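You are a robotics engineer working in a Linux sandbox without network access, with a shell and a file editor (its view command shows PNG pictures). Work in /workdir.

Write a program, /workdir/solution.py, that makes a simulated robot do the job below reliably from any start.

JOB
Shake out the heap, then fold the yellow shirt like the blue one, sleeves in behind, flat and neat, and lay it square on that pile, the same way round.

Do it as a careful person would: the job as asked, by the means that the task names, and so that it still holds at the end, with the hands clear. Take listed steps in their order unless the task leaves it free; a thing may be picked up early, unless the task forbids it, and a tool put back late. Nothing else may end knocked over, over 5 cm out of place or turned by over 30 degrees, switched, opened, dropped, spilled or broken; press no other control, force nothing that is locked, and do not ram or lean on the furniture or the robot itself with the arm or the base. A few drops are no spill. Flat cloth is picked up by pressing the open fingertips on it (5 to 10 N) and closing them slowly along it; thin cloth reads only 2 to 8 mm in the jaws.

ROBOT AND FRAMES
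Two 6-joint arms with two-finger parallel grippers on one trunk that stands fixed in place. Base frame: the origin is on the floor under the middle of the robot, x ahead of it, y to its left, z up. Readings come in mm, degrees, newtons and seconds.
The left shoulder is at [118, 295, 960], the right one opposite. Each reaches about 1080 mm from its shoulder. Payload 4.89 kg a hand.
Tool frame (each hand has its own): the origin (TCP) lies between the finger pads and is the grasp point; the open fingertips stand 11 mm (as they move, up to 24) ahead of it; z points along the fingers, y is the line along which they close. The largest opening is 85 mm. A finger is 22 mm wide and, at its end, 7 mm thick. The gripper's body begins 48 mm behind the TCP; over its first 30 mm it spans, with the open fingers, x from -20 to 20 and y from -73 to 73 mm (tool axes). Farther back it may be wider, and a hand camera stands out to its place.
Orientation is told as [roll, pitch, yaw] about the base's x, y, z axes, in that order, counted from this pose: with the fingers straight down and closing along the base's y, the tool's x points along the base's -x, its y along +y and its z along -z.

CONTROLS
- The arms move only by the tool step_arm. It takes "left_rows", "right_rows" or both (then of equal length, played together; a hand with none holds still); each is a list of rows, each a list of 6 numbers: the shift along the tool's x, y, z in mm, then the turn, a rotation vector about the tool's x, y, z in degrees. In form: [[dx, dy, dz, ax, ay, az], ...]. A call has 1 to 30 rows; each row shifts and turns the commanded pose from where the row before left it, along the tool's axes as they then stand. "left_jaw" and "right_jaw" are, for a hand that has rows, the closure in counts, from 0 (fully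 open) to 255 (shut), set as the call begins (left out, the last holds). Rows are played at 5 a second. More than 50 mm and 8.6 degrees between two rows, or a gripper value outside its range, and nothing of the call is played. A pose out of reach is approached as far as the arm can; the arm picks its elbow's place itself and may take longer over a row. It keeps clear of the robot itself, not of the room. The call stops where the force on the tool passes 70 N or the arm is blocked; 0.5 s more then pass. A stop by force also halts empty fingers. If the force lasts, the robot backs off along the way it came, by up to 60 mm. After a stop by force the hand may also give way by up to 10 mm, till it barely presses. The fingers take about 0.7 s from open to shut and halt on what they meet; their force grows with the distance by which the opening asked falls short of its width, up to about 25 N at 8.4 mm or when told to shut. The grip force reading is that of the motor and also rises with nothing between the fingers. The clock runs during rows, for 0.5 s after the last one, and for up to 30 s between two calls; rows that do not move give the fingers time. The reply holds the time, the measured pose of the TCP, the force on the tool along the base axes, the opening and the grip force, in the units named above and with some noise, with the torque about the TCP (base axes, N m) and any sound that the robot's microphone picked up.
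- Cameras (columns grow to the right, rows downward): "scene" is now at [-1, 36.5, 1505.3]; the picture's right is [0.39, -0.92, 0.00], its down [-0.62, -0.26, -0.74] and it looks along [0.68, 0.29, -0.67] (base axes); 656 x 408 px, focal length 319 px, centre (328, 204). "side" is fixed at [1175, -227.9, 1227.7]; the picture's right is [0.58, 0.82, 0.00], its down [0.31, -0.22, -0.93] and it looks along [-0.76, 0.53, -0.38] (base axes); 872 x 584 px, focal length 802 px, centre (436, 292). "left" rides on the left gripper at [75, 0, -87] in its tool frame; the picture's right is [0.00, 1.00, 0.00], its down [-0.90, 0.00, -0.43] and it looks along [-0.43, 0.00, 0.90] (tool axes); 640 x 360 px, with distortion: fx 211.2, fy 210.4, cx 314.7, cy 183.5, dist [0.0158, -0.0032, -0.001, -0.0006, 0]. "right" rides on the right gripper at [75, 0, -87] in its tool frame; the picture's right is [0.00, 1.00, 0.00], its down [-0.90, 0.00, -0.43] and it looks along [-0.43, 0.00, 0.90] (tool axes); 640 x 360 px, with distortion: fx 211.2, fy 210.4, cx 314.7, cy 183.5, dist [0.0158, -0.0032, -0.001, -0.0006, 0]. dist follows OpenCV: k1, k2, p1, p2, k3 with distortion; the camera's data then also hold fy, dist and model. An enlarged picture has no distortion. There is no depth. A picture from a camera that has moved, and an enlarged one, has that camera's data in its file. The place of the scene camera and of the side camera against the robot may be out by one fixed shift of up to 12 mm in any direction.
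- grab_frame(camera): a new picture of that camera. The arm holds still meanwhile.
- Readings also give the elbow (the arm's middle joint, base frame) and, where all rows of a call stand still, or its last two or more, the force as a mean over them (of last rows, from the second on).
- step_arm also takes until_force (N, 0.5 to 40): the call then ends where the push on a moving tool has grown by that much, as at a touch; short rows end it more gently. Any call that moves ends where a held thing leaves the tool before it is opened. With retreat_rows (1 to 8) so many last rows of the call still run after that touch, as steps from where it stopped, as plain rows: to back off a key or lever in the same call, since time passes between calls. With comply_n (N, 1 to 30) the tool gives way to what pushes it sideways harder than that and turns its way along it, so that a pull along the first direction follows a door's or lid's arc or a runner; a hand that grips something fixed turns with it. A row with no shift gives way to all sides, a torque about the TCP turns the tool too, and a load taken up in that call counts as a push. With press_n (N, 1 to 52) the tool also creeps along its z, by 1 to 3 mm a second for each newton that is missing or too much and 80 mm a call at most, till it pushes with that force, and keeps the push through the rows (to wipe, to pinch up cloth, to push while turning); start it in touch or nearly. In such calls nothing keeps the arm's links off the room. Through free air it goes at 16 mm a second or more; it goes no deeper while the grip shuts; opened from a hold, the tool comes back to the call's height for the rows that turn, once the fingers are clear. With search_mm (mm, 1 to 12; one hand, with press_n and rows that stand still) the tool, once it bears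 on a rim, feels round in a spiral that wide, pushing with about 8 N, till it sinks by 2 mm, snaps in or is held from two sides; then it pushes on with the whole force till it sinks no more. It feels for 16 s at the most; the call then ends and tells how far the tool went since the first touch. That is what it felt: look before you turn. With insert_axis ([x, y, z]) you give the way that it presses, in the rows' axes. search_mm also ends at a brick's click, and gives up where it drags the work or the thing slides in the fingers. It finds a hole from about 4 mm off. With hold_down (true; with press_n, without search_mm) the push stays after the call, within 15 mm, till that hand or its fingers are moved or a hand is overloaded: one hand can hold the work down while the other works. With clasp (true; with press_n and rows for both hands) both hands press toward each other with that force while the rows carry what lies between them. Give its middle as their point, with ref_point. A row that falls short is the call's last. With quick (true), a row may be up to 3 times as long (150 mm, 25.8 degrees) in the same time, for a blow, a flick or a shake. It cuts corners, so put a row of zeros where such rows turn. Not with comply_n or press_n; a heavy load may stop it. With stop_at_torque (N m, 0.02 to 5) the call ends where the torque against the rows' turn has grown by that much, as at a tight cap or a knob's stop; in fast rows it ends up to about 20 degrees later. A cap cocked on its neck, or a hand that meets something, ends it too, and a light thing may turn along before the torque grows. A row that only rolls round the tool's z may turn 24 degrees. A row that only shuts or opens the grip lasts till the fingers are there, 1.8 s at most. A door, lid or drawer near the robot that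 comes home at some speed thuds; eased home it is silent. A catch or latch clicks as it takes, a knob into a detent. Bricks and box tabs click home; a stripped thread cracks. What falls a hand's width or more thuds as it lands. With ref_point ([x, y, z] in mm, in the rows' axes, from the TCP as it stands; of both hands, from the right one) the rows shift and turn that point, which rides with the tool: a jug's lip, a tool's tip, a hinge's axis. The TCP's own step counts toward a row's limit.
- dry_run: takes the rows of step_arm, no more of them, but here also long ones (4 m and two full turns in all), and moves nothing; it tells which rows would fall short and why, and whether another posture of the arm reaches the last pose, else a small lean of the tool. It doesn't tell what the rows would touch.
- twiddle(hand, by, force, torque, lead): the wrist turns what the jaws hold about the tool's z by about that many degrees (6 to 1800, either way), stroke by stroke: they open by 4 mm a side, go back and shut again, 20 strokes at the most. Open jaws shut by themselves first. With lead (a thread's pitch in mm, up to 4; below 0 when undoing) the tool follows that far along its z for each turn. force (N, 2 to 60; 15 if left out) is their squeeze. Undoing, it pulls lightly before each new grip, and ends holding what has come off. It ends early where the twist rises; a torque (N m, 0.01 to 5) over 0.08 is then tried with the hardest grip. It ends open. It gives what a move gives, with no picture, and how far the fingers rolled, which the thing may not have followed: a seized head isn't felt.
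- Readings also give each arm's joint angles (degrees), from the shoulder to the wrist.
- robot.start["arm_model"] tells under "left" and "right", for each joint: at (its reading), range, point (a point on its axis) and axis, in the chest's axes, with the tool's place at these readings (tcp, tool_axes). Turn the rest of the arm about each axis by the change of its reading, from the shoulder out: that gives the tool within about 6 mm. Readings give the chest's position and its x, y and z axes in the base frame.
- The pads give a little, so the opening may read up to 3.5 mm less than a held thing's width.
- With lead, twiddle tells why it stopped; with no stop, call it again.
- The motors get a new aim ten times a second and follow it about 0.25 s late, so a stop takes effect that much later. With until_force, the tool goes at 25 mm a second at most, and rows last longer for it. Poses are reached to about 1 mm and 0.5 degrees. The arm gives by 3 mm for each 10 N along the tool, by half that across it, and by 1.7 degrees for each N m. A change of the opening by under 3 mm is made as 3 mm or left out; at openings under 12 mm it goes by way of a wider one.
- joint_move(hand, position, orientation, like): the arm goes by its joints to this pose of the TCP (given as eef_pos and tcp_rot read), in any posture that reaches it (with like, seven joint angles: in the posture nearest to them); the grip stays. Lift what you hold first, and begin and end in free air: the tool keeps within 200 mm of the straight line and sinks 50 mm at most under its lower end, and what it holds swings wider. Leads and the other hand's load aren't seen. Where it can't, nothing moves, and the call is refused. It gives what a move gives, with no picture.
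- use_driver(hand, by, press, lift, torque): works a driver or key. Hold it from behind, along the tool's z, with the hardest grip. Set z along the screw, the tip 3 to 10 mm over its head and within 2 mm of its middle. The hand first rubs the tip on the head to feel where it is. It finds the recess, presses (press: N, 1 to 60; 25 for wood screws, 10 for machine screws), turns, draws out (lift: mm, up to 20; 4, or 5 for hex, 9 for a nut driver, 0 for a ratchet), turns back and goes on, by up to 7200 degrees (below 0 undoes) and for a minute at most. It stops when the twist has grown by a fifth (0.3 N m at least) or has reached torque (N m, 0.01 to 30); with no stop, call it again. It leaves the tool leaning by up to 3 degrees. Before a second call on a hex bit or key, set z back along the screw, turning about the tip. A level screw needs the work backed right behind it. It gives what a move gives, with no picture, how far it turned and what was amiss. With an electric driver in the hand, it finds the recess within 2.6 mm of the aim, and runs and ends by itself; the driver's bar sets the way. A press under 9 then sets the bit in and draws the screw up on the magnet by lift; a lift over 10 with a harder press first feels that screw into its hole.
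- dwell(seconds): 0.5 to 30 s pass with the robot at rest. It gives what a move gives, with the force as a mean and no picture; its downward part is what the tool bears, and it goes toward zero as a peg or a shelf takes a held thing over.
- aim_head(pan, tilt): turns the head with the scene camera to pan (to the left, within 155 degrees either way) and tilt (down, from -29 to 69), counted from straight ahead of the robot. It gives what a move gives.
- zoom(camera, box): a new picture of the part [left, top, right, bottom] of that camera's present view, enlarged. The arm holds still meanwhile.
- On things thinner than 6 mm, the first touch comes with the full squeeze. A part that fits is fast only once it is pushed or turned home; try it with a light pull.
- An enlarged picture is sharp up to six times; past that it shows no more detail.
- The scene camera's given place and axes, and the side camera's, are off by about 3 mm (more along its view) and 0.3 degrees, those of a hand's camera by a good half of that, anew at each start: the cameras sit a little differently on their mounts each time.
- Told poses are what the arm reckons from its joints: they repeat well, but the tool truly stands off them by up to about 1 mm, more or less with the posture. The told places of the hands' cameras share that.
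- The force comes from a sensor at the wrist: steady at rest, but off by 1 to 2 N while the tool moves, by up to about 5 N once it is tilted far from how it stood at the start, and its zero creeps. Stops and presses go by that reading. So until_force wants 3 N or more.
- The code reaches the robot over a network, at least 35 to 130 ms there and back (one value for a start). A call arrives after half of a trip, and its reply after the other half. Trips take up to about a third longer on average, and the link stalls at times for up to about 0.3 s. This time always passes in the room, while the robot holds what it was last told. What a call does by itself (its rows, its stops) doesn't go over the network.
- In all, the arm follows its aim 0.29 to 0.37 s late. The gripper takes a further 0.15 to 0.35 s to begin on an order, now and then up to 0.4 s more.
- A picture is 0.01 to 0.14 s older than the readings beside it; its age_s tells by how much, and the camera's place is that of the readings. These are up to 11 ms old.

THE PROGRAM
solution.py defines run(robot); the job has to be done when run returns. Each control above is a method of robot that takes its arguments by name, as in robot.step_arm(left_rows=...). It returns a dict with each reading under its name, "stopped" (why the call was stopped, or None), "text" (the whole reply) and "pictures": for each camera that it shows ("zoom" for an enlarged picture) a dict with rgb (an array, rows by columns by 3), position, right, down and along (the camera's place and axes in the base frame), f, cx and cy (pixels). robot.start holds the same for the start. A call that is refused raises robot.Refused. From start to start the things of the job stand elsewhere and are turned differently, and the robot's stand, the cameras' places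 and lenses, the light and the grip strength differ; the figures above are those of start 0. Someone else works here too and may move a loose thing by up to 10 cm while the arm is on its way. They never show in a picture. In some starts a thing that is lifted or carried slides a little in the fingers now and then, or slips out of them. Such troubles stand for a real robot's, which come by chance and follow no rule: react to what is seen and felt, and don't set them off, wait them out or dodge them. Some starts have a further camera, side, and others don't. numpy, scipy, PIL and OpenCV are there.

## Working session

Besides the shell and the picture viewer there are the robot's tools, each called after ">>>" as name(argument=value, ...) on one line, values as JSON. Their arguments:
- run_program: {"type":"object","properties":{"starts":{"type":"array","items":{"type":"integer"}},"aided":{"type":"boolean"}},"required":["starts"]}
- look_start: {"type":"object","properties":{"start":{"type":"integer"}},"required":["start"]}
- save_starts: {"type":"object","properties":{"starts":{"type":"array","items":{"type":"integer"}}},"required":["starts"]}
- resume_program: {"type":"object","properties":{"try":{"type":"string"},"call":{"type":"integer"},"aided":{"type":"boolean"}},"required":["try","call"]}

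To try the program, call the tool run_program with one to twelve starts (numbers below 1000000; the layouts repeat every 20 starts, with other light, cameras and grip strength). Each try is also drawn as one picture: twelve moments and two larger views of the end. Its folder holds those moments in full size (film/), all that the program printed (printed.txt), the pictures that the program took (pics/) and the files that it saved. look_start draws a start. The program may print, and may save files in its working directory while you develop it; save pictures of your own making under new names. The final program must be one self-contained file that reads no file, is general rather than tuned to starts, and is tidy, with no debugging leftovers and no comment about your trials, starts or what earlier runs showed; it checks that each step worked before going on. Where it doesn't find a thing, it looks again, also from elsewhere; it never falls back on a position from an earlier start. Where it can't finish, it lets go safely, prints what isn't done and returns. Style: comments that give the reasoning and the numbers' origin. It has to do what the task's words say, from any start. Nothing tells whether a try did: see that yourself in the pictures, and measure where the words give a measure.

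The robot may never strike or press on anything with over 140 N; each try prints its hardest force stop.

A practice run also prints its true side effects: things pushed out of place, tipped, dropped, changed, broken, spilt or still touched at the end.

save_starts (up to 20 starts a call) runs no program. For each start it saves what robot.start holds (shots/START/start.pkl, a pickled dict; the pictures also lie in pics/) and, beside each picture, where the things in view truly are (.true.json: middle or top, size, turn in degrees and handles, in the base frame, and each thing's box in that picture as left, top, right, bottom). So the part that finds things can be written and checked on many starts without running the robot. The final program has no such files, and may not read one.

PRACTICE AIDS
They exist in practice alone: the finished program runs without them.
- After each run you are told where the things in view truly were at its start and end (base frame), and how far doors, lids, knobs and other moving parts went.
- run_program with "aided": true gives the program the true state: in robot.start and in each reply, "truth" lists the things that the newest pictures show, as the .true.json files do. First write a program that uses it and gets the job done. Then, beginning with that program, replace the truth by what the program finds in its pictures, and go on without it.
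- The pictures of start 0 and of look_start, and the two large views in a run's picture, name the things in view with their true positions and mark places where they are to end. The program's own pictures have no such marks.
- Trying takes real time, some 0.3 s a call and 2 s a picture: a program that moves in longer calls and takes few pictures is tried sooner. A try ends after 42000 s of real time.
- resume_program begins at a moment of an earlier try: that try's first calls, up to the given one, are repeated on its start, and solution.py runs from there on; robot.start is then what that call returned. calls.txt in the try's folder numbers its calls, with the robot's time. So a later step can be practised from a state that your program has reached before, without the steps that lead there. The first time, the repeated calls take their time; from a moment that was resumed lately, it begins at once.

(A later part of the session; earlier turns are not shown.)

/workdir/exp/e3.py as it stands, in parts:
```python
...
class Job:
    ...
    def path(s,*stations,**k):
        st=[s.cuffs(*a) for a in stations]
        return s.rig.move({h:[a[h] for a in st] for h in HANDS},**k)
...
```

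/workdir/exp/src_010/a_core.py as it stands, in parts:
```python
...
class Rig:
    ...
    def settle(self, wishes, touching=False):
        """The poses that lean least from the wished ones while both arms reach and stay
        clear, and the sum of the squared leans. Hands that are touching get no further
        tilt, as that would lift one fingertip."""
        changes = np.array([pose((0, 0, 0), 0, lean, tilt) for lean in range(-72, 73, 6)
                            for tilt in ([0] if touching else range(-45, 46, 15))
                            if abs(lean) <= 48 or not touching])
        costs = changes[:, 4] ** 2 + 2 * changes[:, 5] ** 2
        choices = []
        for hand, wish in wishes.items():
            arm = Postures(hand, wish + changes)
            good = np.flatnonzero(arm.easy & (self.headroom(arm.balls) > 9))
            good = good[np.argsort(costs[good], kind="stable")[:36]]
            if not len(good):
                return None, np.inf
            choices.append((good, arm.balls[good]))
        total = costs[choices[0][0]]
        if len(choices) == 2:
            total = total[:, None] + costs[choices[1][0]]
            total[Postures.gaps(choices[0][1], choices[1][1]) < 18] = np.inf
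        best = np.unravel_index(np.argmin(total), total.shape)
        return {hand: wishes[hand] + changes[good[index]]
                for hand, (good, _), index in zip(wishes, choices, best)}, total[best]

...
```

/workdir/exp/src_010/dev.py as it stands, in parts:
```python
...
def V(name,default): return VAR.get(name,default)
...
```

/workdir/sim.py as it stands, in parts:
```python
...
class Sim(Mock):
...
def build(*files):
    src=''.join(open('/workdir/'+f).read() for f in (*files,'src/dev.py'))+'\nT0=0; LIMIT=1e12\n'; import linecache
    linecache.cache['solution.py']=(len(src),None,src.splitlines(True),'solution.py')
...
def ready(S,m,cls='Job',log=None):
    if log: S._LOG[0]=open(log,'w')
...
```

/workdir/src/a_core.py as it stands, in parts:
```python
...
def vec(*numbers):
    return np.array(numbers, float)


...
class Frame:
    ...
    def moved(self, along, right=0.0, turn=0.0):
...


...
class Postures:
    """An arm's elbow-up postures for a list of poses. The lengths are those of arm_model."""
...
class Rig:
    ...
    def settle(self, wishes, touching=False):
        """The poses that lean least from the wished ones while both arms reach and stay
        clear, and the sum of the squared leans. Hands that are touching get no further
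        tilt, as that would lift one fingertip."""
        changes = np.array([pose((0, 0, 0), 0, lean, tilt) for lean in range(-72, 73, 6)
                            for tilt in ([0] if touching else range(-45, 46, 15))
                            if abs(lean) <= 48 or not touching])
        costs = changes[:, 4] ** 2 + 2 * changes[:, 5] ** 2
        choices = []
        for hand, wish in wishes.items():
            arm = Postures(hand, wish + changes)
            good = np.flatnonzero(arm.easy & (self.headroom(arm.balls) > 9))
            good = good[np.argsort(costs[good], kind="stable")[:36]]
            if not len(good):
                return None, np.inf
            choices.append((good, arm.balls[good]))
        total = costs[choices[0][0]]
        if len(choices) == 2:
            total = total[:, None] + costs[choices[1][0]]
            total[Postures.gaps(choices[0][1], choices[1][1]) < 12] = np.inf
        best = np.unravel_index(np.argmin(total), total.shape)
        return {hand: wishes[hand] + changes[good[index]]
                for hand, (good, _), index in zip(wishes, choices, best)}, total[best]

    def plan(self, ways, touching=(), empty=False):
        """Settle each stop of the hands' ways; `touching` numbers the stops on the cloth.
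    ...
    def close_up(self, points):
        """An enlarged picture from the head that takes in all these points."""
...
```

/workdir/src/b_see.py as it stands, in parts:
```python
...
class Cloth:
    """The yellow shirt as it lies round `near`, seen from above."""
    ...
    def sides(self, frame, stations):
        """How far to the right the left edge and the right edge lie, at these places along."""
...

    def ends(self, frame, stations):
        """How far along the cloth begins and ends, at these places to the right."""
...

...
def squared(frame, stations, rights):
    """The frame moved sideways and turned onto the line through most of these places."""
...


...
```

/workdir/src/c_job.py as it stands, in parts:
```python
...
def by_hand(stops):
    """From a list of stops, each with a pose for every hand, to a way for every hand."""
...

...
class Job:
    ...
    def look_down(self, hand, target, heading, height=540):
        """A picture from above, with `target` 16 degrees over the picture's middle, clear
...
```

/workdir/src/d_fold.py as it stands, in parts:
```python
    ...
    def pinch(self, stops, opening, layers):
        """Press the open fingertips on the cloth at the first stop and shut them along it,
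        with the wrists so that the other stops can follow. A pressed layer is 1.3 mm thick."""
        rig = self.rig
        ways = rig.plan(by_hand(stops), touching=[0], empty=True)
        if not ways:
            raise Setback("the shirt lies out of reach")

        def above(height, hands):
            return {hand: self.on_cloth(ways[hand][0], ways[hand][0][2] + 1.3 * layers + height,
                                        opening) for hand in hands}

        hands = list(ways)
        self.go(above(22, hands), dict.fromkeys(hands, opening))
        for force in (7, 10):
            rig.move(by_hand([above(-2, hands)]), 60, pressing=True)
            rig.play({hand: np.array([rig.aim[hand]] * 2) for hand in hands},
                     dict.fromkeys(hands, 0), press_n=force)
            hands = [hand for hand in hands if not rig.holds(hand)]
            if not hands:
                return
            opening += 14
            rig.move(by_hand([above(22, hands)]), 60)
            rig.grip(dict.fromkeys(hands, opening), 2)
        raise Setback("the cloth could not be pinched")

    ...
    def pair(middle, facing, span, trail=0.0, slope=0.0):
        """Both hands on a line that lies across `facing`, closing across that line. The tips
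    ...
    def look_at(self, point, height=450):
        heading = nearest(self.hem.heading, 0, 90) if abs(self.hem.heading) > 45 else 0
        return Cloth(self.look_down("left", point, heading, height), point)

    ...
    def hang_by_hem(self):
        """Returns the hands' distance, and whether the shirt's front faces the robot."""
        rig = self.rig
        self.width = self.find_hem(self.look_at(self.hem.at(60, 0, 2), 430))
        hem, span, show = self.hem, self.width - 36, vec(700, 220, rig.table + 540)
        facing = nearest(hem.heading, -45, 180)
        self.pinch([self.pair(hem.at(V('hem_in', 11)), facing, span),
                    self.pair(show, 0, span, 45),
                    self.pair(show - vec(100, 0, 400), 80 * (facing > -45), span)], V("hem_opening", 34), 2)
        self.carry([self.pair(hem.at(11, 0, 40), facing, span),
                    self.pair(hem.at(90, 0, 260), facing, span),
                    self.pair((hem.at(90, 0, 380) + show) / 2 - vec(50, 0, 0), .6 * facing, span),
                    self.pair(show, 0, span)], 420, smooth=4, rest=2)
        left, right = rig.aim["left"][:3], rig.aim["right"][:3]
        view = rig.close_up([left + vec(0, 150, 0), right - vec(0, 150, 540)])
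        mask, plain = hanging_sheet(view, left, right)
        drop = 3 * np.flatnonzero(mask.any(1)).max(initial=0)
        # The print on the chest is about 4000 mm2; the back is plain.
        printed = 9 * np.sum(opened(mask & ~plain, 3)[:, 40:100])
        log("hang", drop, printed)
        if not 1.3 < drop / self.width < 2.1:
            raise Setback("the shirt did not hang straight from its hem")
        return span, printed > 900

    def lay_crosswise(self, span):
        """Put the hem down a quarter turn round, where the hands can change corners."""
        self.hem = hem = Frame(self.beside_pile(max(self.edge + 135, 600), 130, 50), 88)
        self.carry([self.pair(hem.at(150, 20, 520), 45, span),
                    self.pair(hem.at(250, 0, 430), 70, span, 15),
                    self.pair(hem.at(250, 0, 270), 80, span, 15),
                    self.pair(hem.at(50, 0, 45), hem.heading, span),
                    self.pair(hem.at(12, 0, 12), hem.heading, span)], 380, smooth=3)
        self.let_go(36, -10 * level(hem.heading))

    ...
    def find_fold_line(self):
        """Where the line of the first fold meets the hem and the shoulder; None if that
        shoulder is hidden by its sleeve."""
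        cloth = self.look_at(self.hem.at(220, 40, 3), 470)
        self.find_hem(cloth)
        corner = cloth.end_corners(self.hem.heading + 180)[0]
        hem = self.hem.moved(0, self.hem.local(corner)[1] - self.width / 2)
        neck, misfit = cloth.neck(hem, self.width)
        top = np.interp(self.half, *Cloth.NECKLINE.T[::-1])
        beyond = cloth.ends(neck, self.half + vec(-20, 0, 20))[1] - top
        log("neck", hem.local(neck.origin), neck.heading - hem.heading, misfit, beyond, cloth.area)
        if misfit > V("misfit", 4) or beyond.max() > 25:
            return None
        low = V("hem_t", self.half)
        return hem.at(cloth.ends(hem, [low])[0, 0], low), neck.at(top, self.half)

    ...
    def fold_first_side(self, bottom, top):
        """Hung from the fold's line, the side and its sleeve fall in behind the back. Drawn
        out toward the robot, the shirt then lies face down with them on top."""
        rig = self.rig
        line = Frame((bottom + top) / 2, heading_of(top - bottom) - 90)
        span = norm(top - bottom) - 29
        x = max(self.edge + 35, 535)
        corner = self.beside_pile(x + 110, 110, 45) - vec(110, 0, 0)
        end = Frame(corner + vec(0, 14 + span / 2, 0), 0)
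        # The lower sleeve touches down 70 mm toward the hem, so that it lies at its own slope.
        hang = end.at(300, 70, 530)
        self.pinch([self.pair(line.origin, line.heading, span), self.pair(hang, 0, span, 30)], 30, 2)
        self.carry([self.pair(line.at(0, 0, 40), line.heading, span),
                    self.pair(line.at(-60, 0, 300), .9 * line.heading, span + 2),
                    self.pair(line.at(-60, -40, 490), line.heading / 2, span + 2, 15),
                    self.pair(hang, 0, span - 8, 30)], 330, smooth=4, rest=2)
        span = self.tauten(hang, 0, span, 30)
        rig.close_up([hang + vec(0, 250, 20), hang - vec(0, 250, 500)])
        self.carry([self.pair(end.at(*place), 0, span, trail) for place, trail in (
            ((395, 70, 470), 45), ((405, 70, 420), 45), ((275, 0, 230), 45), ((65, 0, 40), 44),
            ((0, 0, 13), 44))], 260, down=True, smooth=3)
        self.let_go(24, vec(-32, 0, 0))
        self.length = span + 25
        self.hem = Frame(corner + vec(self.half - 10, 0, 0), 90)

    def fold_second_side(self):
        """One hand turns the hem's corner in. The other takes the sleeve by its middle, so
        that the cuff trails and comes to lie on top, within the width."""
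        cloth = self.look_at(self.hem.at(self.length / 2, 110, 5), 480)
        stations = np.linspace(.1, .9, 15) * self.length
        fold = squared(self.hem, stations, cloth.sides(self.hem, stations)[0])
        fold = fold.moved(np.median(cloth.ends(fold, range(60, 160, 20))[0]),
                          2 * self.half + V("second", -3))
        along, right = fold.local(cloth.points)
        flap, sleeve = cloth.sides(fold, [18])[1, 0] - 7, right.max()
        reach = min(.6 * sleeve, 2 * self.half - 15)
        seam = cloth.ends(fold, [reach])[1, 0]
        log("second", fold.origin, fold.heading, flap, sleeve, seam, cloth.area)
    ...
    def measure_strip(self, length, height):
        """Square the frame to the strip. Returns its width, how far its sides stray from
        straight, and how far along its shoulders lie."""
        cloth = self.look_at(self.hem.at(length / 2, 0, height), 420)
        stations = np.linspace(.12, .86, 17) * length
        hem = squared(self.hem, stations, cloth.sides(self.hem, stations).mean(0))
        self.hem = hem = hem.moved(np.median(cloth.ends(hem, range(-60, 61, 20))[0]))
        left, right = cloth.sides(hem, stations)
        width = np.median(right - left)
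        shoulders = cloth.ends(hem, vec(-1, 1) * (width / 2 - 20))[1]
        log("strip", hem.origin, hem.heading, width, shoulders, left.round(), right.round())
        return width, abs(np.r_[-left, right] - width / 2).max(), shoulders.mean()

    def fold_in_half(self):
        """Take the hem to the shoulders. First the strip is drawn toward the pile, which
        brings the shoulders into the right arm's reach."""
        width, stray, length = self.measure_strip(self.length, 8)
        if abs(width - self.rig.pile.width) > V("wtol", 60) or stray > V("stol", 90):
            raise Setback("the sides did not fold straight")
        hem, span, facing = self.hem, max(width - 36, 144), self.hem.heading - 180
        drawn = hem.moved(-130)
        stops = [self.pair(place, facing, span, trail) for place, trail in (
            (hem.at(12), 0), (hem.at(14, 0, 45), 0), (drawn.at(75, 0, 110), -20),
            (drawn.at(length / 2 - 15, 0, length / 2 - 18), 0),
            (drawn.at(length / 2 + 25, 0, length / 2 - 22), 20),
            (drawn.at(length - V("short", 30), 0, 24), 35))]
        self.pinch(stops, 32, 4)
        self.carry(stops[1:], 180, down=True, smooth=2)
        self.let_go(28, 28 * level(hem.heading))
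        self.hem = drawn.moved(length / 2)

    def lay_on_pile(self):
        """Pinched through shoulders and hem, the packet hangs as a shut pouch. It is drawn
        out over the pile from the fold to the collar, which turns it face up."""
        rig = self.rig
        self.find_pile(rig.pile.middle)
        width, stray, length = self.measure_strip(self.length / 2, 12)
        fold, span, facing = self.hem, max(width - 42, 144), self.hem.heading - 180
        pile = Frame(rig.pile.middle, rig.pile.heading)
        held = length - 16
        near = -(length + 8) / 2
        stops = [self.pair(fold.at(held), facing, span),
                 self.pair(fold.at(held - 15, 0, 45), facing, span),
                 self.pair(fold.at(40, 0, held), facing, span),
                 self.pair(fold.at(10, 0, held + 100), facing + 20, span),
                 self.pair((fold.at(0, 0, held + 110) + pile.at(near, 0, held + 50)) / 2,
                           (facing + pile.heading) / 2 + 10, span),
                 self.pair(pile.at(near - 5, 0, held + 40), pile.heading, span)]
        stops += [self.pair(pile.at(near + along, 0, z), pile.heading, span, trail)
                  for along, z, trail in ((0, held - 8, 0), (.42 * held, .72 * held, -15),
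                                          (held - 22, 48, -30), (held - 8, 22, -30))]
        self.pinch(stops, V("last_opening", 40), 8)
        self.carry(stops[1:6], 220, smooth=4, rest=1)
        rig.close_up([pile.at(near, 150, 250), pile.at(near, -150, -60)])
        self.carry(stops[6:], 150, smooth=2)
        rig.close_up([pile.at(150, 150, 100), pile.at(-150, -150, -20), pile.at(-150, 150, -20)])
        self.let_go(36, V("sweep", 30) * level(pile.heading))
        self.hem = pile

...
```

```bash
cd /workdir; export OMP_NUM_THREADS=1 OPENBLAS_NUM_THREADS=1
python3 - <<'E'
p='/workdir/src/d_fold.py'; s=open(p).read()
s=s.replace('''self.pair(show, 0, span, 45)], V(''','''self.pair(show, 0, span, 45),
                    self.pair(show - vec(100, 0, 400), 80 * (facing > -45), span)], V(''')
s=s.replace("self.hem, width - 38,","self.hem, max(width - 36, 144),").replace("self.hem, width - 42,","self.hem, max(width - 42, 144),").replace("self.hem, width - 46,","self.hem, max(width - 42, 144),")
open(p,'w').write(s)
E
sed -i 's/choices\[1\]\[1\]) < 18\]/choices[1][1]) < 12]/' src/a_core.py
for v in "seed=0" "seed=100 up=-1" "seed=200 finish='collar'" "seed=300"; do python3 reach.py $v | sort -n | grep -v " ok "; done; grep -h "lift_heap" /tmp/mock3.txt /tmp/mock9.txt | cut -c1-200;  grep -h "drape_on_pile>[cl]" /tmp/mock{6,9,18}.txt | cut -c1-200; time python3 simtest.py 3:hem_t=72 "6:finish='collar':c=16"
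```

```text
0 Setback('the shirt lies out of reach') ['fold_in_half:1163', 'pinch:920'] WHY turns [[[0, 0], [0]], [[0, 1], [0]], [[1, 0], [0]], [[1, 1], [0]]] [[733, 97, 730, 4, 0, 0], [590, 86, 730, 4, 0, 0]]
17 Setback('the shirt lies out of reach') ['fold_in_half:1163', 'pinch:920'] WHY turns [[[0, 0], [0]], [[0, 1], [0]], [[1, 0], [0]], [[1, 1], [0]]] [[709, 40, 730, -7, 0, 0], [566, 58, 730, -7, 0, 0]]
17 Setback('the shirt lies out of reach') ['fold_in_half:1163', 'pinch:920'] WHY turns [[[0, 0], [0]], [[0, 1], [0]], [[1, 0], [0]], [[1, 1], [0]]] [[702, 47, 730, 0, 0, 0], [558, 47, 730, 0, 0, 0]]
17 Setback('the shirt lies out of reach') ['fold_in_half:1163', 'pinch:920'] WHY turns [[[0, 0], [0]], [[0, 1], [0]], [[1, 0], [0]], [[1, 1], [0]]] [[703, 47, 730, 1, 0, 0], [559, 43, 730, 1, 0, 0]]
#18 take_cuffs>lift_heap>overview>go step 3 {'quick': True} t=15.8 real=0 | l [535, 720, 1104] [0, 0, 0] F[0.0, 0.0, 0.0] w4 | r [535, -230, 1104] [0, 0, 30] F[0.0, 0.0, 0.0] w85.0 
#19 take_cuffs>lift_heap>overview grab  {'camera': 'scene'} t=None real=0 
#20 take_cuffs>lift_heap>look_down>go step 4 {'quick': True, 'left_jaw': 0} t=17.2 real=0 | l [824, 331, 1037] [0, 10, -20] F[0.0, 0.0, 0.0] w85.0 | r [535, -230, 1104] [0, 0, 30] F[0.0, 0.0, 0.0] w85
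#21 take_cuffs>lift_heap>look_down grab  {'camera': 'left'} t=None real=0 
#22 take_cuffs>lift_heap>go step 6 {'quick': True, 'right_jaw': 129} t=19.0 real=0 | l [535, 720, 1104] [0, 0, 0] F[0.0, 0.0, 0.0] w85.0 | r [722, 309, 840] [0, -36, 48] F[0.0, 0.0, 0.0] w42.0 
#23 take_cuffs>lift_heap step 4 {} t=20.4 real=0 | r [746, 335, 771] [0, -36, 48] F[0.0, 0.0, 0.0] w42.0 
#24 take_cuffs>lift_heap>grip step 5 {'right_jaw': 255} t=22.0 real=0 | r [746, 335, 771] [0, -36, 48] F[0.0, 0.0, 0.0] w4 
#25 take_cuffs>lift_heap step 13 {'quick': True, 'left_jaw': 0} t=25.2 real=0 | l [556, 138, 1251] [0, -72, -22] F[0.0, 0.0, 0.0] w85.0 | r [700, 80, 1590] [0, -85, 40] F[0.0, 0.0, 0.0] w4 
#18 take_cuffs>lift_heap>overview>go step 3 {'quick': True} t=15.8 real=0 | l [535, 720, 1104] [0, 0, 0] F[0.0, 0.0, 0.0] w4 | r [535, -230, 1104] [0, 0, 30] F[0.0, 0.0, 0.0] w85.0 
#19 take_cuffs>lift_heap>overview grab  {'camera': 'scene'} t=None real=0 
#20 take_cuffs>lift_heap>look_down>go step 4 {'quick': True, 'left_jaw': 0} t=17.2 real=0 | l [817, 346, 1037] [0, 10, -20] F[0.0, 0.0, 0.0] w85.0 | r [535, -230, 1104] [0, 0, 30] F[0.0, 0.0, 0.0] w85
#21 take_cuffs>lift_heap>look_down grab  {'camera': 'left'} t=None real=0 
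#22 take_cuffs>lift_heap>go step 6 {'quick': True, 'right_jaw': 129} t=19.0 real=0 | l [535, 720, 1104] [0, 0, 0] F[0.0, 0.0, 0.0] w85.0 | r [718, 323, 840] [0, -36, 48] F[0.0, 0.0, 0.0] w42.0 
#23 take_cuffs>lift_heap step 4 {} t=20.4 real=0 | r [742, 350, 771] [0, -36, 48] F[0.0, 0.0, 0.0] w42.0 
#24 take_cuffs>lift_heap>grip step 5 {'right_jaw': 255} t=22.0 real=0 | r [742, 350, 771] [0, -36, 48] F[0.0, 0.0, 0.0] w4 
#25 take_cuffs>lift_heap step 13 {'quick': True, 'left_jaw': 0} t=25.2 real=0 | l [556, 138, 1251] [0, -72, -22] F[0.0, 0.0, 0.0] w85.0 | r [700, 80, 1590] [0, -85, 40] F[0.0, 0.0, 0.0] w4 
#92 fold_and_stack>drape_on_pile>carry step 23 {} t=146.8 real=1 | l [887, -34, 1013] [-30, 0, 79] F[0.0, 0.0, 0.0] w4 | r [863, -186, 1016] [-15, 0, 79] F[0.0, 0.0, 0.0] w4 
#94 fold_and_stack>drape_on_pile>carry step 11 {} t=149.7 real=1 | l [686, 6, 814] [-50, 0, 79] F[0.0, 0.0, 0.0] w4 | r [656, -146, 814] [-50, 0, 79] F[0.0, 0.0, 0.0] w4 
#95 fold_and_stack>drape_on_pile>let_go>grip step 2 {'left_jaw': 147, 'right_jaw': 147} t=150.8 real=1 | l [686, 6, 814] [-50, 0, 79] F[0.0, 0.0, 0.0] w36.00000000000001 | r [656, -146, 814] [-50, 0, 
#96 fold_and_stack>drape_on_pile>let_go step 3 {} t=152.1 real=1 | l [653, 12, 874] [-50, 0, 79] F[0.0, 0.0, 0.0] w36.00000000000001 | r [624, -139, 874] [-50, 0, 79] F[0.0, 0.0, 0.0] w36.000000000000
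#92 fold_and_stack>drape_on_pile>carry step 26 {} t=146.5 real=1 | l [916, 34, 1016] [-15, 12, 99] F[0.0, 0.0, 0.0] w4 | r [943, -123, 1014] [-30, 0, 102] F[0.0, 0.0, 0.0] w4 
#94 fold_and_stack>drape_on_pile>carry step 11 {} t=149.3 real=1 | l [711, -15, 814] [-50, 0, 102] F[0.0, 0.0, 0.0] w4 | r [742, -166, 814] [-50, 0, 102] F[0.0, 0.0, 0.0] w4 
#95 fold_and_stack>drape_on_pile>let_go>grip step 2 {'left_jaw': 147, 'right_jaw': 147} t=150.4 real=1 | l [711, -15, 814] [-50, 0, 102] F[0.0, 0.0, 0.0] w36.00000000000001 | r [742, -166, 814] [-50, 
#96 fold_and_stack>drape_on_pile>let_go step 3 {} t=151.7 real=1 | l [678, -22, 874] [-50, 0, 102] F[0.0, 0.0, 0.0] w36.00000000000001 | r [710, -173, 874] [-50, 0, 102] F[0.0, 0.0, 0.0] w36.000000000
#92 fold_and_stack>drape_on_pile>carry step 22 {} t=147.2 real=1 | l [902, -29, 1015] [-30, 0, 58] F[0.0, 0.0, 0.0] w4 | r [825, -163, 1017] [-15, 0, 58] F[0.0, 0.0, 0.0] w4 
#94 fold_and_stack>drape_on_pile>carry step 12 {} t=150.2 real=1 | l [728, 80, 814] [-50, 0, 58] F[0.0, 0.0, 0.0] w4 | r [645, -50, 814] [-50, 0, 58] F[0.0, 0.0, 0.0] w4 
#95 fold_and_stack>drape_on_pile>let_go>grip step 2 {'left_jaw': 147, 'right_jaw': 147} t=151.2 real=1 | l [728, 80, 814] [-50, 0, 58] F[0.0, 0.0, 0.0] w36.00000000000001 | r [645, -50, 814] [-50, 0, 
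#96 fold_and_stack>drape_on_pile>let_go step 3 {} t=152.4 real=1 | l [699, 98, 874] [-50, 0, 58] F[0.0, 0.0, 0.0] w36.00000000000001 | r [617, -32, 874] [-50, 0, 58] F[0.0, 0.0, 0.0] w36.0000000000000
6:finish='collar':c=16 | Setback('the shirt lies out of reach') | 57.2 | WHY reach left 1 3 [500.0, 383.7, 773.7, 90.0, 0.0, -44.0] 157.8 | WHY turns [[[0, 0], [0]], [[0, 1], [0]], [[1, 0], [0]], [[1, 1], [0]]] [[719.0, 65.3, 730.0, 5.2, 0.0, 0.0], [566.4, 51.4, 730.0, 5.2, 0.0, 0.0]]
3:hem_t=72 | ok | 94.0 | WHY reach right 0 3 [561.5, 312.8, 758.0, 0.6, 36.0, -35.0] 812.35 | final [-104.11, 116.34, -107.13, 107.44] 37824.0 [[-97.0, -103.0, -103.0, -101.0, -93.0], [98.0, 92.0, 95.0, 116.0, 108.0]] [[-98.0, -96.0, -103.0, -105.0, -89.0], [102.0, 107.0, 104.0, 87.0, 86.0]]
real	1m51.750s
user	2m45.105s
sys	0m0.124s
```

View /workdir/v/a.png

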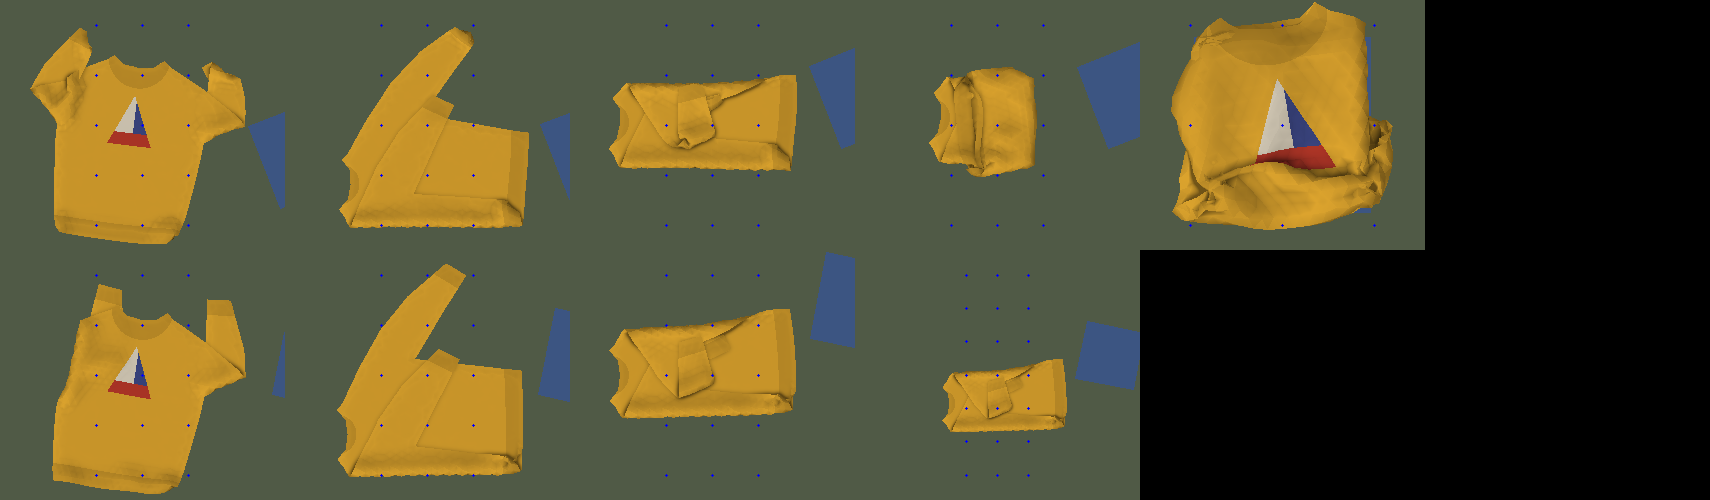

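```bash
cd /workdir; export OMP_NUM_THREADS=1 OPENBLAS_NUM_THREADS=1; cat > /tmp/r3.py <<'E'
import sys; sys.path.insert(0,'/workdir')
from sim import *
S=build('src/a_core.py','src/b_see.py','src/c_job.py','src/d_fold.py'); np.set_printoptions(precision=0,suppress=True,linewidth=200)
m=Sim(4,c=13); j=ready(S,m); vec=S.vec; j.rig.pile=None
for y in (0,50,100,150,200,250,300,350):
    out=[]
    for x in (540,580,620,660,700,740):
        w=j.rig.plan(S.by_hand([j.pair(vec(x,y,730),-90,146)]),[0],True)
        out.append('%12s'%('--' if not w else '%d/%d'%tuple(w[h][0][4]*np.sign(np.cos(np.radians(w[h][0][3]))) for h in H)+'*'*int(abs(w['left'][0][3])>90)))
    print(y,*out)
s=j.pair(vec(640,55,730),-90,146); s['right'][4]=30
A=[S.Postures(h,s[h][None]).balls[0] for h in H]; D=S.cdist(*A)-S.Postures.RADII-S.Postures.RADII[:,None]
print([(a,b,round(D[a,b])) for a,b in np.argwhere(D<20).tolist()])
E
python3 /tmp/r3.py
```

```text
0        -6/12        -6/12        -6/12        -6/12        -6/12        -6/12
50        -6/12        -6/12        -6/12        -6/12        -6/12        -6/12
100        -6/12        -6/12        -6/12        -6/12        -6/12        -6/12
150        -6/12        -6/12        -6/12        -6/12        -6/12        -6/12
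200        -6/12        -6/12        -6/12        -6/12        -6/12        -6/12
250        -6/12        -6/12        -6/12        -6/12        -6/12        -6/12
300        -6/12        -6/12        -6/12        -6/12        -6/12         0/18
350        -6/12        -6/12        -6/12        -6/12         0/24         0/36
[]
```

```bash
cd /workdir; export OMP_NUM_THREADS=1 OPENBLAS_NUM_THREADS=1
sed -i 's/self.beside_pile(x + 110, 110, 45)/self.beside_pile(x + 110, 110, 66)/; s/max(self.edge + 135, 600), 130, 50)/max(self.edge + 135, 600), 130, 66)/; s/V("misfit", 4)/V("misfit", 5)/' src/d_fold.py
python3 - <<'E'
p='/workdir/src/d_fold.py'; s=open(p).read()
s=s.replace('''        return Cloth(self.look_down("left", point, heading, height), point)''','''        cloth = Cloth(self.look_down("left", point, heading, height), point)
        self.rig.close_up([point + vec(x, y, 0) for x in (-200, 200) for y in (-220, 220)])  # DEV
        return cloth''')
s=s.replace('''        ways = rig.plan(by_hand(stops), touching=[0], empty=True)
''','''        ways = (rig.plan(by_hand(stops), touching=[0], empty=True)
                or rig.plan(by_hand(stops[:1]), touching=[0], empty=True))
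''')
open(p,'w').write(s)
E
sed -i 's/(self.headroom(arm.balls) > 9)/(self.headroom(arm.balls) > 6)/' src/a_core.py
for v in "seed=0" "seed=100 up=-1" "seed=200 finish='collar'" "seed=300 pickers=('left','right')" "seed=400 noise=2"; do python3 reach.py $v | sort -n | grep -v " ok "; done
cat > src/vars.py <<'E'

VARS={0:dict(finish='collar'),1:dict(finish='collar',hem_t=74),2:dict(finish='fold'),3:dict(finish='fold',hem_t=74,last_opening=30),
 5:dict(finish='collar',pickers=('left',)),8:dict(finish='collar',hem_t=74,last_opening=30,sweep=45),9:dict(finish='fold',slant=26,hem_opening=26,hem_in=9),
 11:dict(finish='collar',last_opening=30,hem_opening=26,hem_in=9),12:dict(finish='collar',slant=26,hem_t=74),14:dict(finish='fold',hem_t=74,slant=26,last_opening=50),16:dict(finish='collar',last_opening=50,short=45),18:dict(finish='fold')}
E
./mk.sh 10000 src/a_core.py src/b_see.py src/c_job.py src/d_fold.py src/vars.py; python3 -c "import solution"; cp -r src exp/src_011
```

```text
1 Setback('the shirt does not lie as it was put down') ['drape_on_pile:1204', 'measure_strip:1145', 'sides:561', 'limits:556'] WHY reach right 0 3 [559, 318, 758, 0, 36, -35] 819
5 Setback('the shirt does not lie as it was put down') ['drape_on_pile:1204', 'measure_strip:1145', 'sides:561', 'limits:556'] WHY reach right 0 3 [555, 323, 758, -6, 48, -35] 815
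6 Setback('the shirt does not lie as it was put down') ['drape_on_pile:1204', 'measure_strip:1145', 'sides:561', 'limits:556'] WHY reach right 1 3 [523, 296, 786, 11, 18, -35] 809
7 Setback('the shirt does not lie as it was put down') ['drape_on_pile:1204', 'measure_strip:1145', 'sides:561', 'limits:556'] WHY reach right 0 3 [609, 313, 758, -11, 36, -20] 822
```

```bash
cd /workdir; export OMP_NUM_THREADS=1 OPENBLAS_NUM_THREADS=1
python3 - <<'E'
p='/workdir/src/d_fold.py'; s=open(p).read()
s=s.replace('''        stations = np.linspace(.12, .86, 17) * length
        hem = squared(self.hem, stations, cloth.sides(self.hem, stations).mean(0))
''','''        first, last = np.median(cloth.ends(self.hem, range(-40, 41, 20)), axis=1)
        hem, stations = self.hem.moved(first), np.linspace(.12, .86, 17) * (last - first)
        hem = squared(hem, stations, cloth.sides(hem, stations).mean(0))
''')
s=s.replace("cloth.ends(hem, range(-60, 61, 20))","cloth.ends(hem, range(-50, 51, 20))").replace("np.linspace(.1, .9, 15) * self.length","np.linspace(.14, .84, 15) * self.length")
open(p,'w').write(s)
E
python3 reach.py seed=400 noise=2 | sort -n | grep -v " ok "; ./mk.sh 10000 src/a_core.py src/b_see.py src/c_job.py src/d_fold.py src/vars.py; python3 -c "import solution"; cp src/* exp/src_011/
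```

```text
(no output)
```

>>> run_program(starts=[0,1,2,3,5,8,9,11,12,14,16,18], aided=true)

```text
start 0: the program ran to its end; ended at 116 s after 61 calls; force stops 0; side effects: child top is still touched; picture: runs/011_start0/film.png
truly, at the start (base frame, mm): yellow shirt middle [749.0, 329.0, 753.0], its own corners (two of the hem, then the upper outer ends) [[662.0, 290.0, 732.0], [659.0, 359.0, 733.0], [748.0, 403.0, 743.0], [812.0, 296.0, 735.0]], the middle of its top edge [771.0, 384.0, 732.0], 20% lying open; folded blue shirt middle [675.0, -61.0, 768.0], turned -80.0 degrees; folded white shirt middle [668.0, -57.0, 743.0], turned -82.0 degrees
truly, at the end (base frame, mm): yellow shirt middle [714.0, 253.0, 782.0], its own corners (two of the hem, then the upper outer ends) [[911.0, 319.0, 943.0], [721.0, 108.0, 733.0], [719.0, 141.0, 743.0], [781.0, 346.0, 741.0]], the middle of its top edge [831.0, 228.0, 749.0], 42% lying open; folded blue shirt middle [675.0, -61.0, 768.0], turned -80.0 degrees; folded white shirt middle [668.0, -57.0, 743.0], turned -82.0 degrees
truly, parts that move: china cabinet right door turns from 0 (shut) to 100 (open) degrees: 0 at the start, 0 to 0 on the way, 0 at the end
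line 851, in carry
    raise Setback("a hand was stopped on its way")
<run_path>.Setback: a hand was stopped on its way

start 1: the program ran to its end; ended at 179 s after 100 calls; force stops 0; side effects: child top is still touched; picture: runs/011_start1/film.png
truly, at the start (base frame, mm): yellow shirt middle [694.0, 342.0, 754.0], its own corners (two of the hem, then the upper outer ends) [[681.0, 246.0, 735.0], [606.0, 428.0, 733.0], [670.0, 385.0, 738.0], [749.0, 348.0, 733.0]], the middle of its top edge [628.0, 318.0, 731.0], 20% lying open; folded blue shirt middle [657.0, -83.0, 768.0], turned -97.0 degrees; folded white shirt middle [652.0, -87.0, 743.0], turned -100.0 degrees
truly, at the end (base frame, mm): yellow shirt middle [624.0, 230.0, 745.0], its own corners (two of the hem, then the upper outer ends) [[729.0, 240.0, 734.0], [719.0, 169.0, 737.0], [608.0, 305.0, 737.0], [632.0, 306.0, 735.0]], the middle of its top edge [582.0, 343.0, 733.0], 24% lying open; folded blue shirt middle [657.0, -83.0, 768.0], turned -97.0 degrees; folded white shirt middle [652.0, -87.0, 743.0], turned -100.0 degrees
truly, parts that move: china cabinet right door turns from 0 (shut) to 100 (open) degrees: 0 at the start, 0 to 0 on the way, 0 at the end
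ne 939, in pinch
    raise Setback("the cloth could not be pinched")
<run_path>.Setback: the cloth could not be pinched

start 2: the program ran to its end; ended at 194 s after 109 calls; force stops 0; side effects: none; picture: runs/011_start2/film.png
truly, at the start (base frame, mm): yellow shirt middle [694.0, 342.0, 754.0], its own corners (two of the hem, then the upper outer ends) [[681.0, 246.0, 735.0], [606.0, 428.0, 733.0], [670.0, 385.0, 738.0], [749.0, 348.0, 733.0]], the middle of its top edge [628.0, 318.0, 731.0], 20% lying open; folded blue shirt middle [760.0, -40.0, 768.0], turned -74.0 degrees; folded white shirt middle [754.0, -33.0, 743.0], turned -77.0 degrees
truly, at the end (base frame, mm): yellow shirt middle [752.0, -28.0, 791.0], its own corners (two of the hem, then the upper outer ends) [[846.0, 93.0, 736.0], [719.0, 10.0, 792.0], [838.0, -78.0, 782.0], [832.0, -1.0, 797.0]], the middle of its top edge [879.0, -29.0, 768.0], 30% lying open; china cabinet right door middle [351.0, -608.0, 1127.0], turned to 0.0 degrees (shut 0.0, open 100.0)
truly, parts that move: china cabinet right door turns from 0 (shut) to 100 (open) degrees: 0 at the start, 0 to 0 on the way, 0 at the end

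start 3: the program ran to its end; ended at 108 s after 58 calls; force stops 0; side effects: none; picture: runs/011_start3/film.png
truly, at the start (base frame, mm): yellow shirt middle [756.0, 347.0, 754.0], its own corners (two of the hem, then the upper outer ends) [[769.0, 444.0, 735.0], [844.0, 262.0, 733.0], [781.0, 305.0, 738.0], [701.0, 342.0, 733.0]], the middle of its top edge [822.0, 371.0, 731.0], 20% lying open; folded blue shirt middle [700.0, -51.0, 768.0], turned -69.0 degrees; folded white shirt middle [694.0, -46.0, 743.0], turned -72.0 degrees
truly, at the end (base frame, mm): yellow shirt middle [756.0, 275.0, 738.0], its own corners (two of the hem, then the upper outer ends) [[924.0, 246.0, 736.0], [834.0, 113.0, 732.0], [826.0, 133.0, 731.0], [826.0, 388.0, 731.0]], the middle of its top edge [873.0, 293.0, 732.0], 71% lying open; folded blue shirt middle [700.0, -51.0, 768.0], turned -69.0 degrees; folded white shirt middle [694.0, -46.0, 743.0], turned -72.0 degrees
truly, parts that move: china cabinet right door turns from 0 (shut) to 100 (open) degrees: 0 at the start, 0 to 0 on the way, 0 at the end
", line 651, in go
    raise Setback("a hand was stopped on its way")
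<run_path>.Setback: a hand was stopped on its way

start 5: the program ran to its end; ended at 180 s after 100 calls; force stops 0; side effects: child top is still touched; picture: runs/011_start5/film.png
truly, at the start (base frame, mm): yellow shirt middle [644.0, 292.0, 754.0], its own corners (two of the hem, then the upper outer ends) [[631.0, 196.0, 735.0], [556.0, 378.0, 733.0], [620.0, 335.0, 738.0], [699.0, 298.0, 733.0]], the middle of its top edge [578.0, 268.0, 731.0], 20% lying open; folded blue shirt middle [692.0, -93.0, 768.0], turned -76.0 degrees; folded white shirt middle [685.0, -86.0, 743.0], turned -78.0 degrees
truly, at the end (base frame, mm): yellow shirt middle [629.0, 215.0, 745.0], its own corners (two of the hem, then the upper outer ends) [[762.0, 177.0, 736.0], [599.0, 181.0, 757.0], [590.0, 298.0, 738.0], [597.0, 282.0, 741.0]], the middle of its top edge [613.0, 342.0, 732.0], 25% lying open; folded blue shirt middle [692.0, -93.0, 768.0], turned -76.0 degrees; folded white shirt middle [685.0, -86.0, 743.0], turned -78.0 degrees
ne 939, in pinch
    raise Setback("the cloth could not be pinched")
<run_path>.Setback: the cloth could not be pinched

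start 8: the program ran to its end; ended at 191 s after 105 calls; force stops 0; side effects: none; picture: runs/011_start8/film.png
truly, at the start (base frame, mm): yellow shirt middle [644.0, 292.0, 754.0], its own corners (two of the hem, then the upper outer ends) [[631.0, 196.0, 735.0], [556.0, 378.0, 733.0], [620.0, 335.0, 738.0], [699.0, 298.0, 733.0]], the middle of its top edge [578.0, 268.0, 731.0], 20% lying open; folded blue shirt middle [584.0, -126.0, 768.0], turned -81.0 degrees; folded white shirt middle [577.0, -123.0, 743.0], turned -83.0 degrees
truly, at the end (base frame, mm): yellow shirt middle [553.0, -151.0, 802.0], its own corners (two of the hem, then the upper outer ends) [[538.0, -87.0, 782.0], [530.0, -139.0, 792.0], [631.0, -128.0, 785.0], [619.0, -107.0, 782.0]], the middle of its top edge [665.0, -135.0, 783.0], 20% lying open; folded blue shirt middle [584.0, -126.0, 768.0], turned -81.0 degrees; folded white shirt middle [577.0, -123.0, 743.0], turned -83.0 degrees

start 9: the program ran to its end; ended at 193 s after 105 calls; force stops 0; side effects: none; picture: runs/011_start9/film.png
truly, at the start (base frame, mm): yellow shirt middle [751.0, 361.0, 753.0], its own corners (two of the hem, then the upper outer ends) [[838.0, 400.0, 732.0], [841.0, 331.0, 733.0], [752.0, 287.0, 743.0], [688.0, 394.0, 735.0]], the middle of its top edge [729.0, 306.0, 732.0], 20% lying open
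truly, at the end (base frame, mm): yellow shirt middle [816.0, -60.0, 789.0], its own corners (two of the hem, then the upper outer ends) [[836.0, 46.0, 736.0], [783.0, -24.0, 798.0], [901.0, -96.0, 782.0], [893.0, -29.0, 787.0]], the middle of its top edge [919.0, -68.0, 757.0], 30% lying open; china cabinet right door middle [401.0, -608.0, 1127.0], turned to 0.0 degrees (shut 0.0, open 100.0)
truly, parts that move: china cabinet right door turns from 0 (shut) to 100 (open) degrees: 0 at the start, 0 to 0 on the way, 0 at the end

start 11: the program ran to its end; ended at 169 s after 100 calls; force stops 0; side effects: child top is still touched; picture: runs/011_start11/film.png
truly, at the start (base frame, mm): yellow shirt middle [814.0, -187.0, 754.0], its own corners (two of the hem, then the upper outer ends) [[716.0, -180.0, 735.0], [894.0, -94.0, 733.0], [855.0, -160.0, 739.0], [822.0, -241.0, 733.0]], the middle of its top edge [786.0, -123.0, 731.0], 20% lying open; china cabinet left door middle [675.0, -708.0, 1127.0], turned to 0.0 degrees (shut 0.0, open 100.0); china cabinet right door middle [251.0, -708.0, 1127.0], turned to 0.0 degrees (shut 0.0, open 100.0); coffee cup middle [546.0, -783.0, 825.0], turned -177.0 degrees; folded blue shirt middle [539.0, -173.0, 768.0], turned -104.0 degrees; folded white shirt middle [531.0, -177.0, 743.0], turned -107.0 degrees; coffee cup middle [681.0, -783.0, 825.0], turned -177.0 degrees
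truly, at the end (base frame, mm): yellow shirt middle [637.0, 142.0, 744.0], its own corners (two of the hem, then the upper outer ends) [[764.0, 124.0, 735.0], [710.0, 100.0, 756.0], [595.0, 215.0, 737.0], [626.0, 212.0, 746.0]], the middle of its top edge [601.0, 263.0, 732.0], 26% lying open; folded blue shirt middle [539.0, -173.0, 768.0], turned -104.0 degrees; folded white shirt middle [531.0, -177.0, 743.0], turned -107.0 degrees
truly, parts that move: china cabinet left door turns from 0 (shut) to 100 (open) degrees: 0 at the start, 0 to 0 on the way, 0 at the end; china cabinet right door turns from 0 (shut) to 100 (open) degrees: 0 at the start, 0 to 0 on the way, 0 at the end
ne 939, in pinch
    raise Setback("the cloth could not be pinched")
<run_path>.Setback: the cloth could not be pinched

start 12: the program ran to its end; ended at 192 s after 110 calls; force stops 0; side effects: none; picture: runs/011_start12/film.png
truly, at the start (base frame, mm): yellow shirt middle [651.0, 311.0, 753.0], its own corners (two of the hem, then the upper outer ends) [[738.0, 350.0, 732.0], [741.0, 281.0, 733.0], [652.0, 237.0, 743.0], [588.0, 344.0, 735.0]], the middle of its top edge [629.0, 256.0, 732.0], 20% lying open; folded blue shirt middle [661.0, -80.0, 768.0], turned -70.0 degrees; folded white shirt middle [655.0, -75.0, 743.0], turned -73.0 degrees
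truly, at the end (base frame, mm): yellow shirt middle [617.0, -44.0, 785.0], its own corners (two of the hem, then the upper outer ends) [[590.0, 87.0, 734.0], [557.0, 29.0, 751.0], [706.0, -98.0, 782.0], [706.0, -14.0, 782.0]], the middle of its top edge [760.0, -66.0, 780.0], 26% lying open; folded blue shirt middle [659.0, -85.0, 768.0], turned -63.0 degrees; folded white shirt middle [655.0, -75.0, 743.0], turned -72.0 degrees

start 14: the program ran to its end; ended at 134 s after 77 calls; force stops 0; side effects: none; picture: runs/011_start14/film.png
truly, at the start (base frame, mm): yellow shirt middle [694.0, 342.0, 754.0], its own corners (two of the hem, then the upper outer ends) [[681.0, 246.0, 735.0], [606.0, 428.0, 733.0], [670.0, 385.0, 738.0], [749.0, 348.0, 733.0]], the middle of its top edge [628.0, 318.0, 731.0], 20% lying open; folded blue shirt middle [675.0, -44.0, 768.0], turned -63.0 degrees; folded white shirt middle [670.0, -42.0, 743.0], turned -66.0 degrees
truly, at the end (base frame, mm): yellow shirt middle [697.0, 264.0, 739.0], its own corners (two of the hem, then the upper outer ends) [[559.0, 582.0, 738.0], [939.0, 157.0, 740.0], [794.0, 150.0, 740.0], [737.0, 419.0, 739.0]], the middle of its top edge [819.0, 273.0, 732.0], 60% lying open; china cabinet right door middle [351.0, -608.0, 1127.0], turned to 0.0 degrees (shut 0.0, open 100.0); folded blue shirt middle [675.0, -44.0, 768.0], turned -63.0 degrees; folded white shirt middle [670.0, -42.0, 743.0], turned -66.0 degrees
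truly, parts that move: china cabinet right door turns from 0 (shut) to 100 (open) degrees: 0 at the start, 0 to 0 on the way, 0 at the end
 raise Setback("the first side did not fold as it should")
<run_path>.Setback: the first side did not fold as it should

start 16: the program ran to its end; ended at 185 s after 95 calls; force stops 0; side effects: child top is still touched; picture: runs/011_start16/film.png
truly, at the start (base frame, mm): yellow shirt middle [701.0, 361.0, 753.0], its own corners (two of the hem, then the upper outer ends) [[788.0, 400.0, 732.0], [791.0, 331.0, 733.0], [702.0, 287.0, 743.0], [638.0, 394.0, 735.0]], the middle of its top edge [679.0, 306.0, 732.0], 20% lying open; folded blue shirt middle [734.0, -69.0, 768.0], turned -83.0 degrees; folded white shirt middle [727.0, -69.0, 743.0], turned -85.0 degrees
truly, at the end (base frame, mm): yellow shirt middle [617.0, -5.0, 835.0], its own corners (two of the hem, then the upper outer ends) [[678.0, 187.0, 737.0], [610.0, 23.0, 742.0], [624.0, -20.0, 1007.0], [590.0, 19.0, 812.0]], the middle of its top edge [572.0, -43.0, 967.0], 15% lying open; folded blue shirt middle [734.0, -69.0, 768.0], turned -83.0 degrees; folded white shirt middle [727.0, -69.0, 743.0], turned -85.0 degrees
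truly, parts that move: china cabinet right door turns from 0 (shut) to 100 (open) degrees: 0 at the start, 0 to 0 on the way, 0 at the end
arry
    raise Setback("the shirt slipped out of the fingers")
<run_path>.Setback: the shirt slipped out of the fingers

start 18: the program ran to its end; ended at 186 s after 104 calls; force stops 0; side effects: none; picture: runs/011_start18/film.png
truly, at the start (base frame, mm): yellow shirt middle [706.0, 348.0, 754.0], its own corners (two of the hem, then the upper outer ends) [[719.0, 444.0, 735.0], [794.0, 262.0, 733.0], [731.0, 305.0, 738.0], [651.0, 342.0, 733.0]], the middle of its top edge [772.0, 372.0, 731.0], 20% lying open; folded blue shirt middle [760.0, -34.0, 768.0], turned -122.0 degrees; folded white shirt middle [751.0, -37.0, 743.0], turned -125.0 degrees
truly, at the end (base frame, mm): yellow shirt middle [775.0, -33.0, 789.0], its own corners (two of the hem, then the upper outer ends) [[846.0, 35.0, 735.0], [725.0, 35.0, 795.0], [803.0, -115.0, 784.0], [879.0, -15.0, 783.0]], the middle of its top edge [837.0, -105.0, 757.0], 29% lying open; china cabinet right door middle [351.0, -608.0, 1127.0], turned to 0.0 degrees (shut 0.0, open 100.0)
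truly, parts that move: china cabinet right door turns from 0 (shut) to 100 (open) degrees: 0 at the start, 0 to 0 on the way, 0 at the end
```

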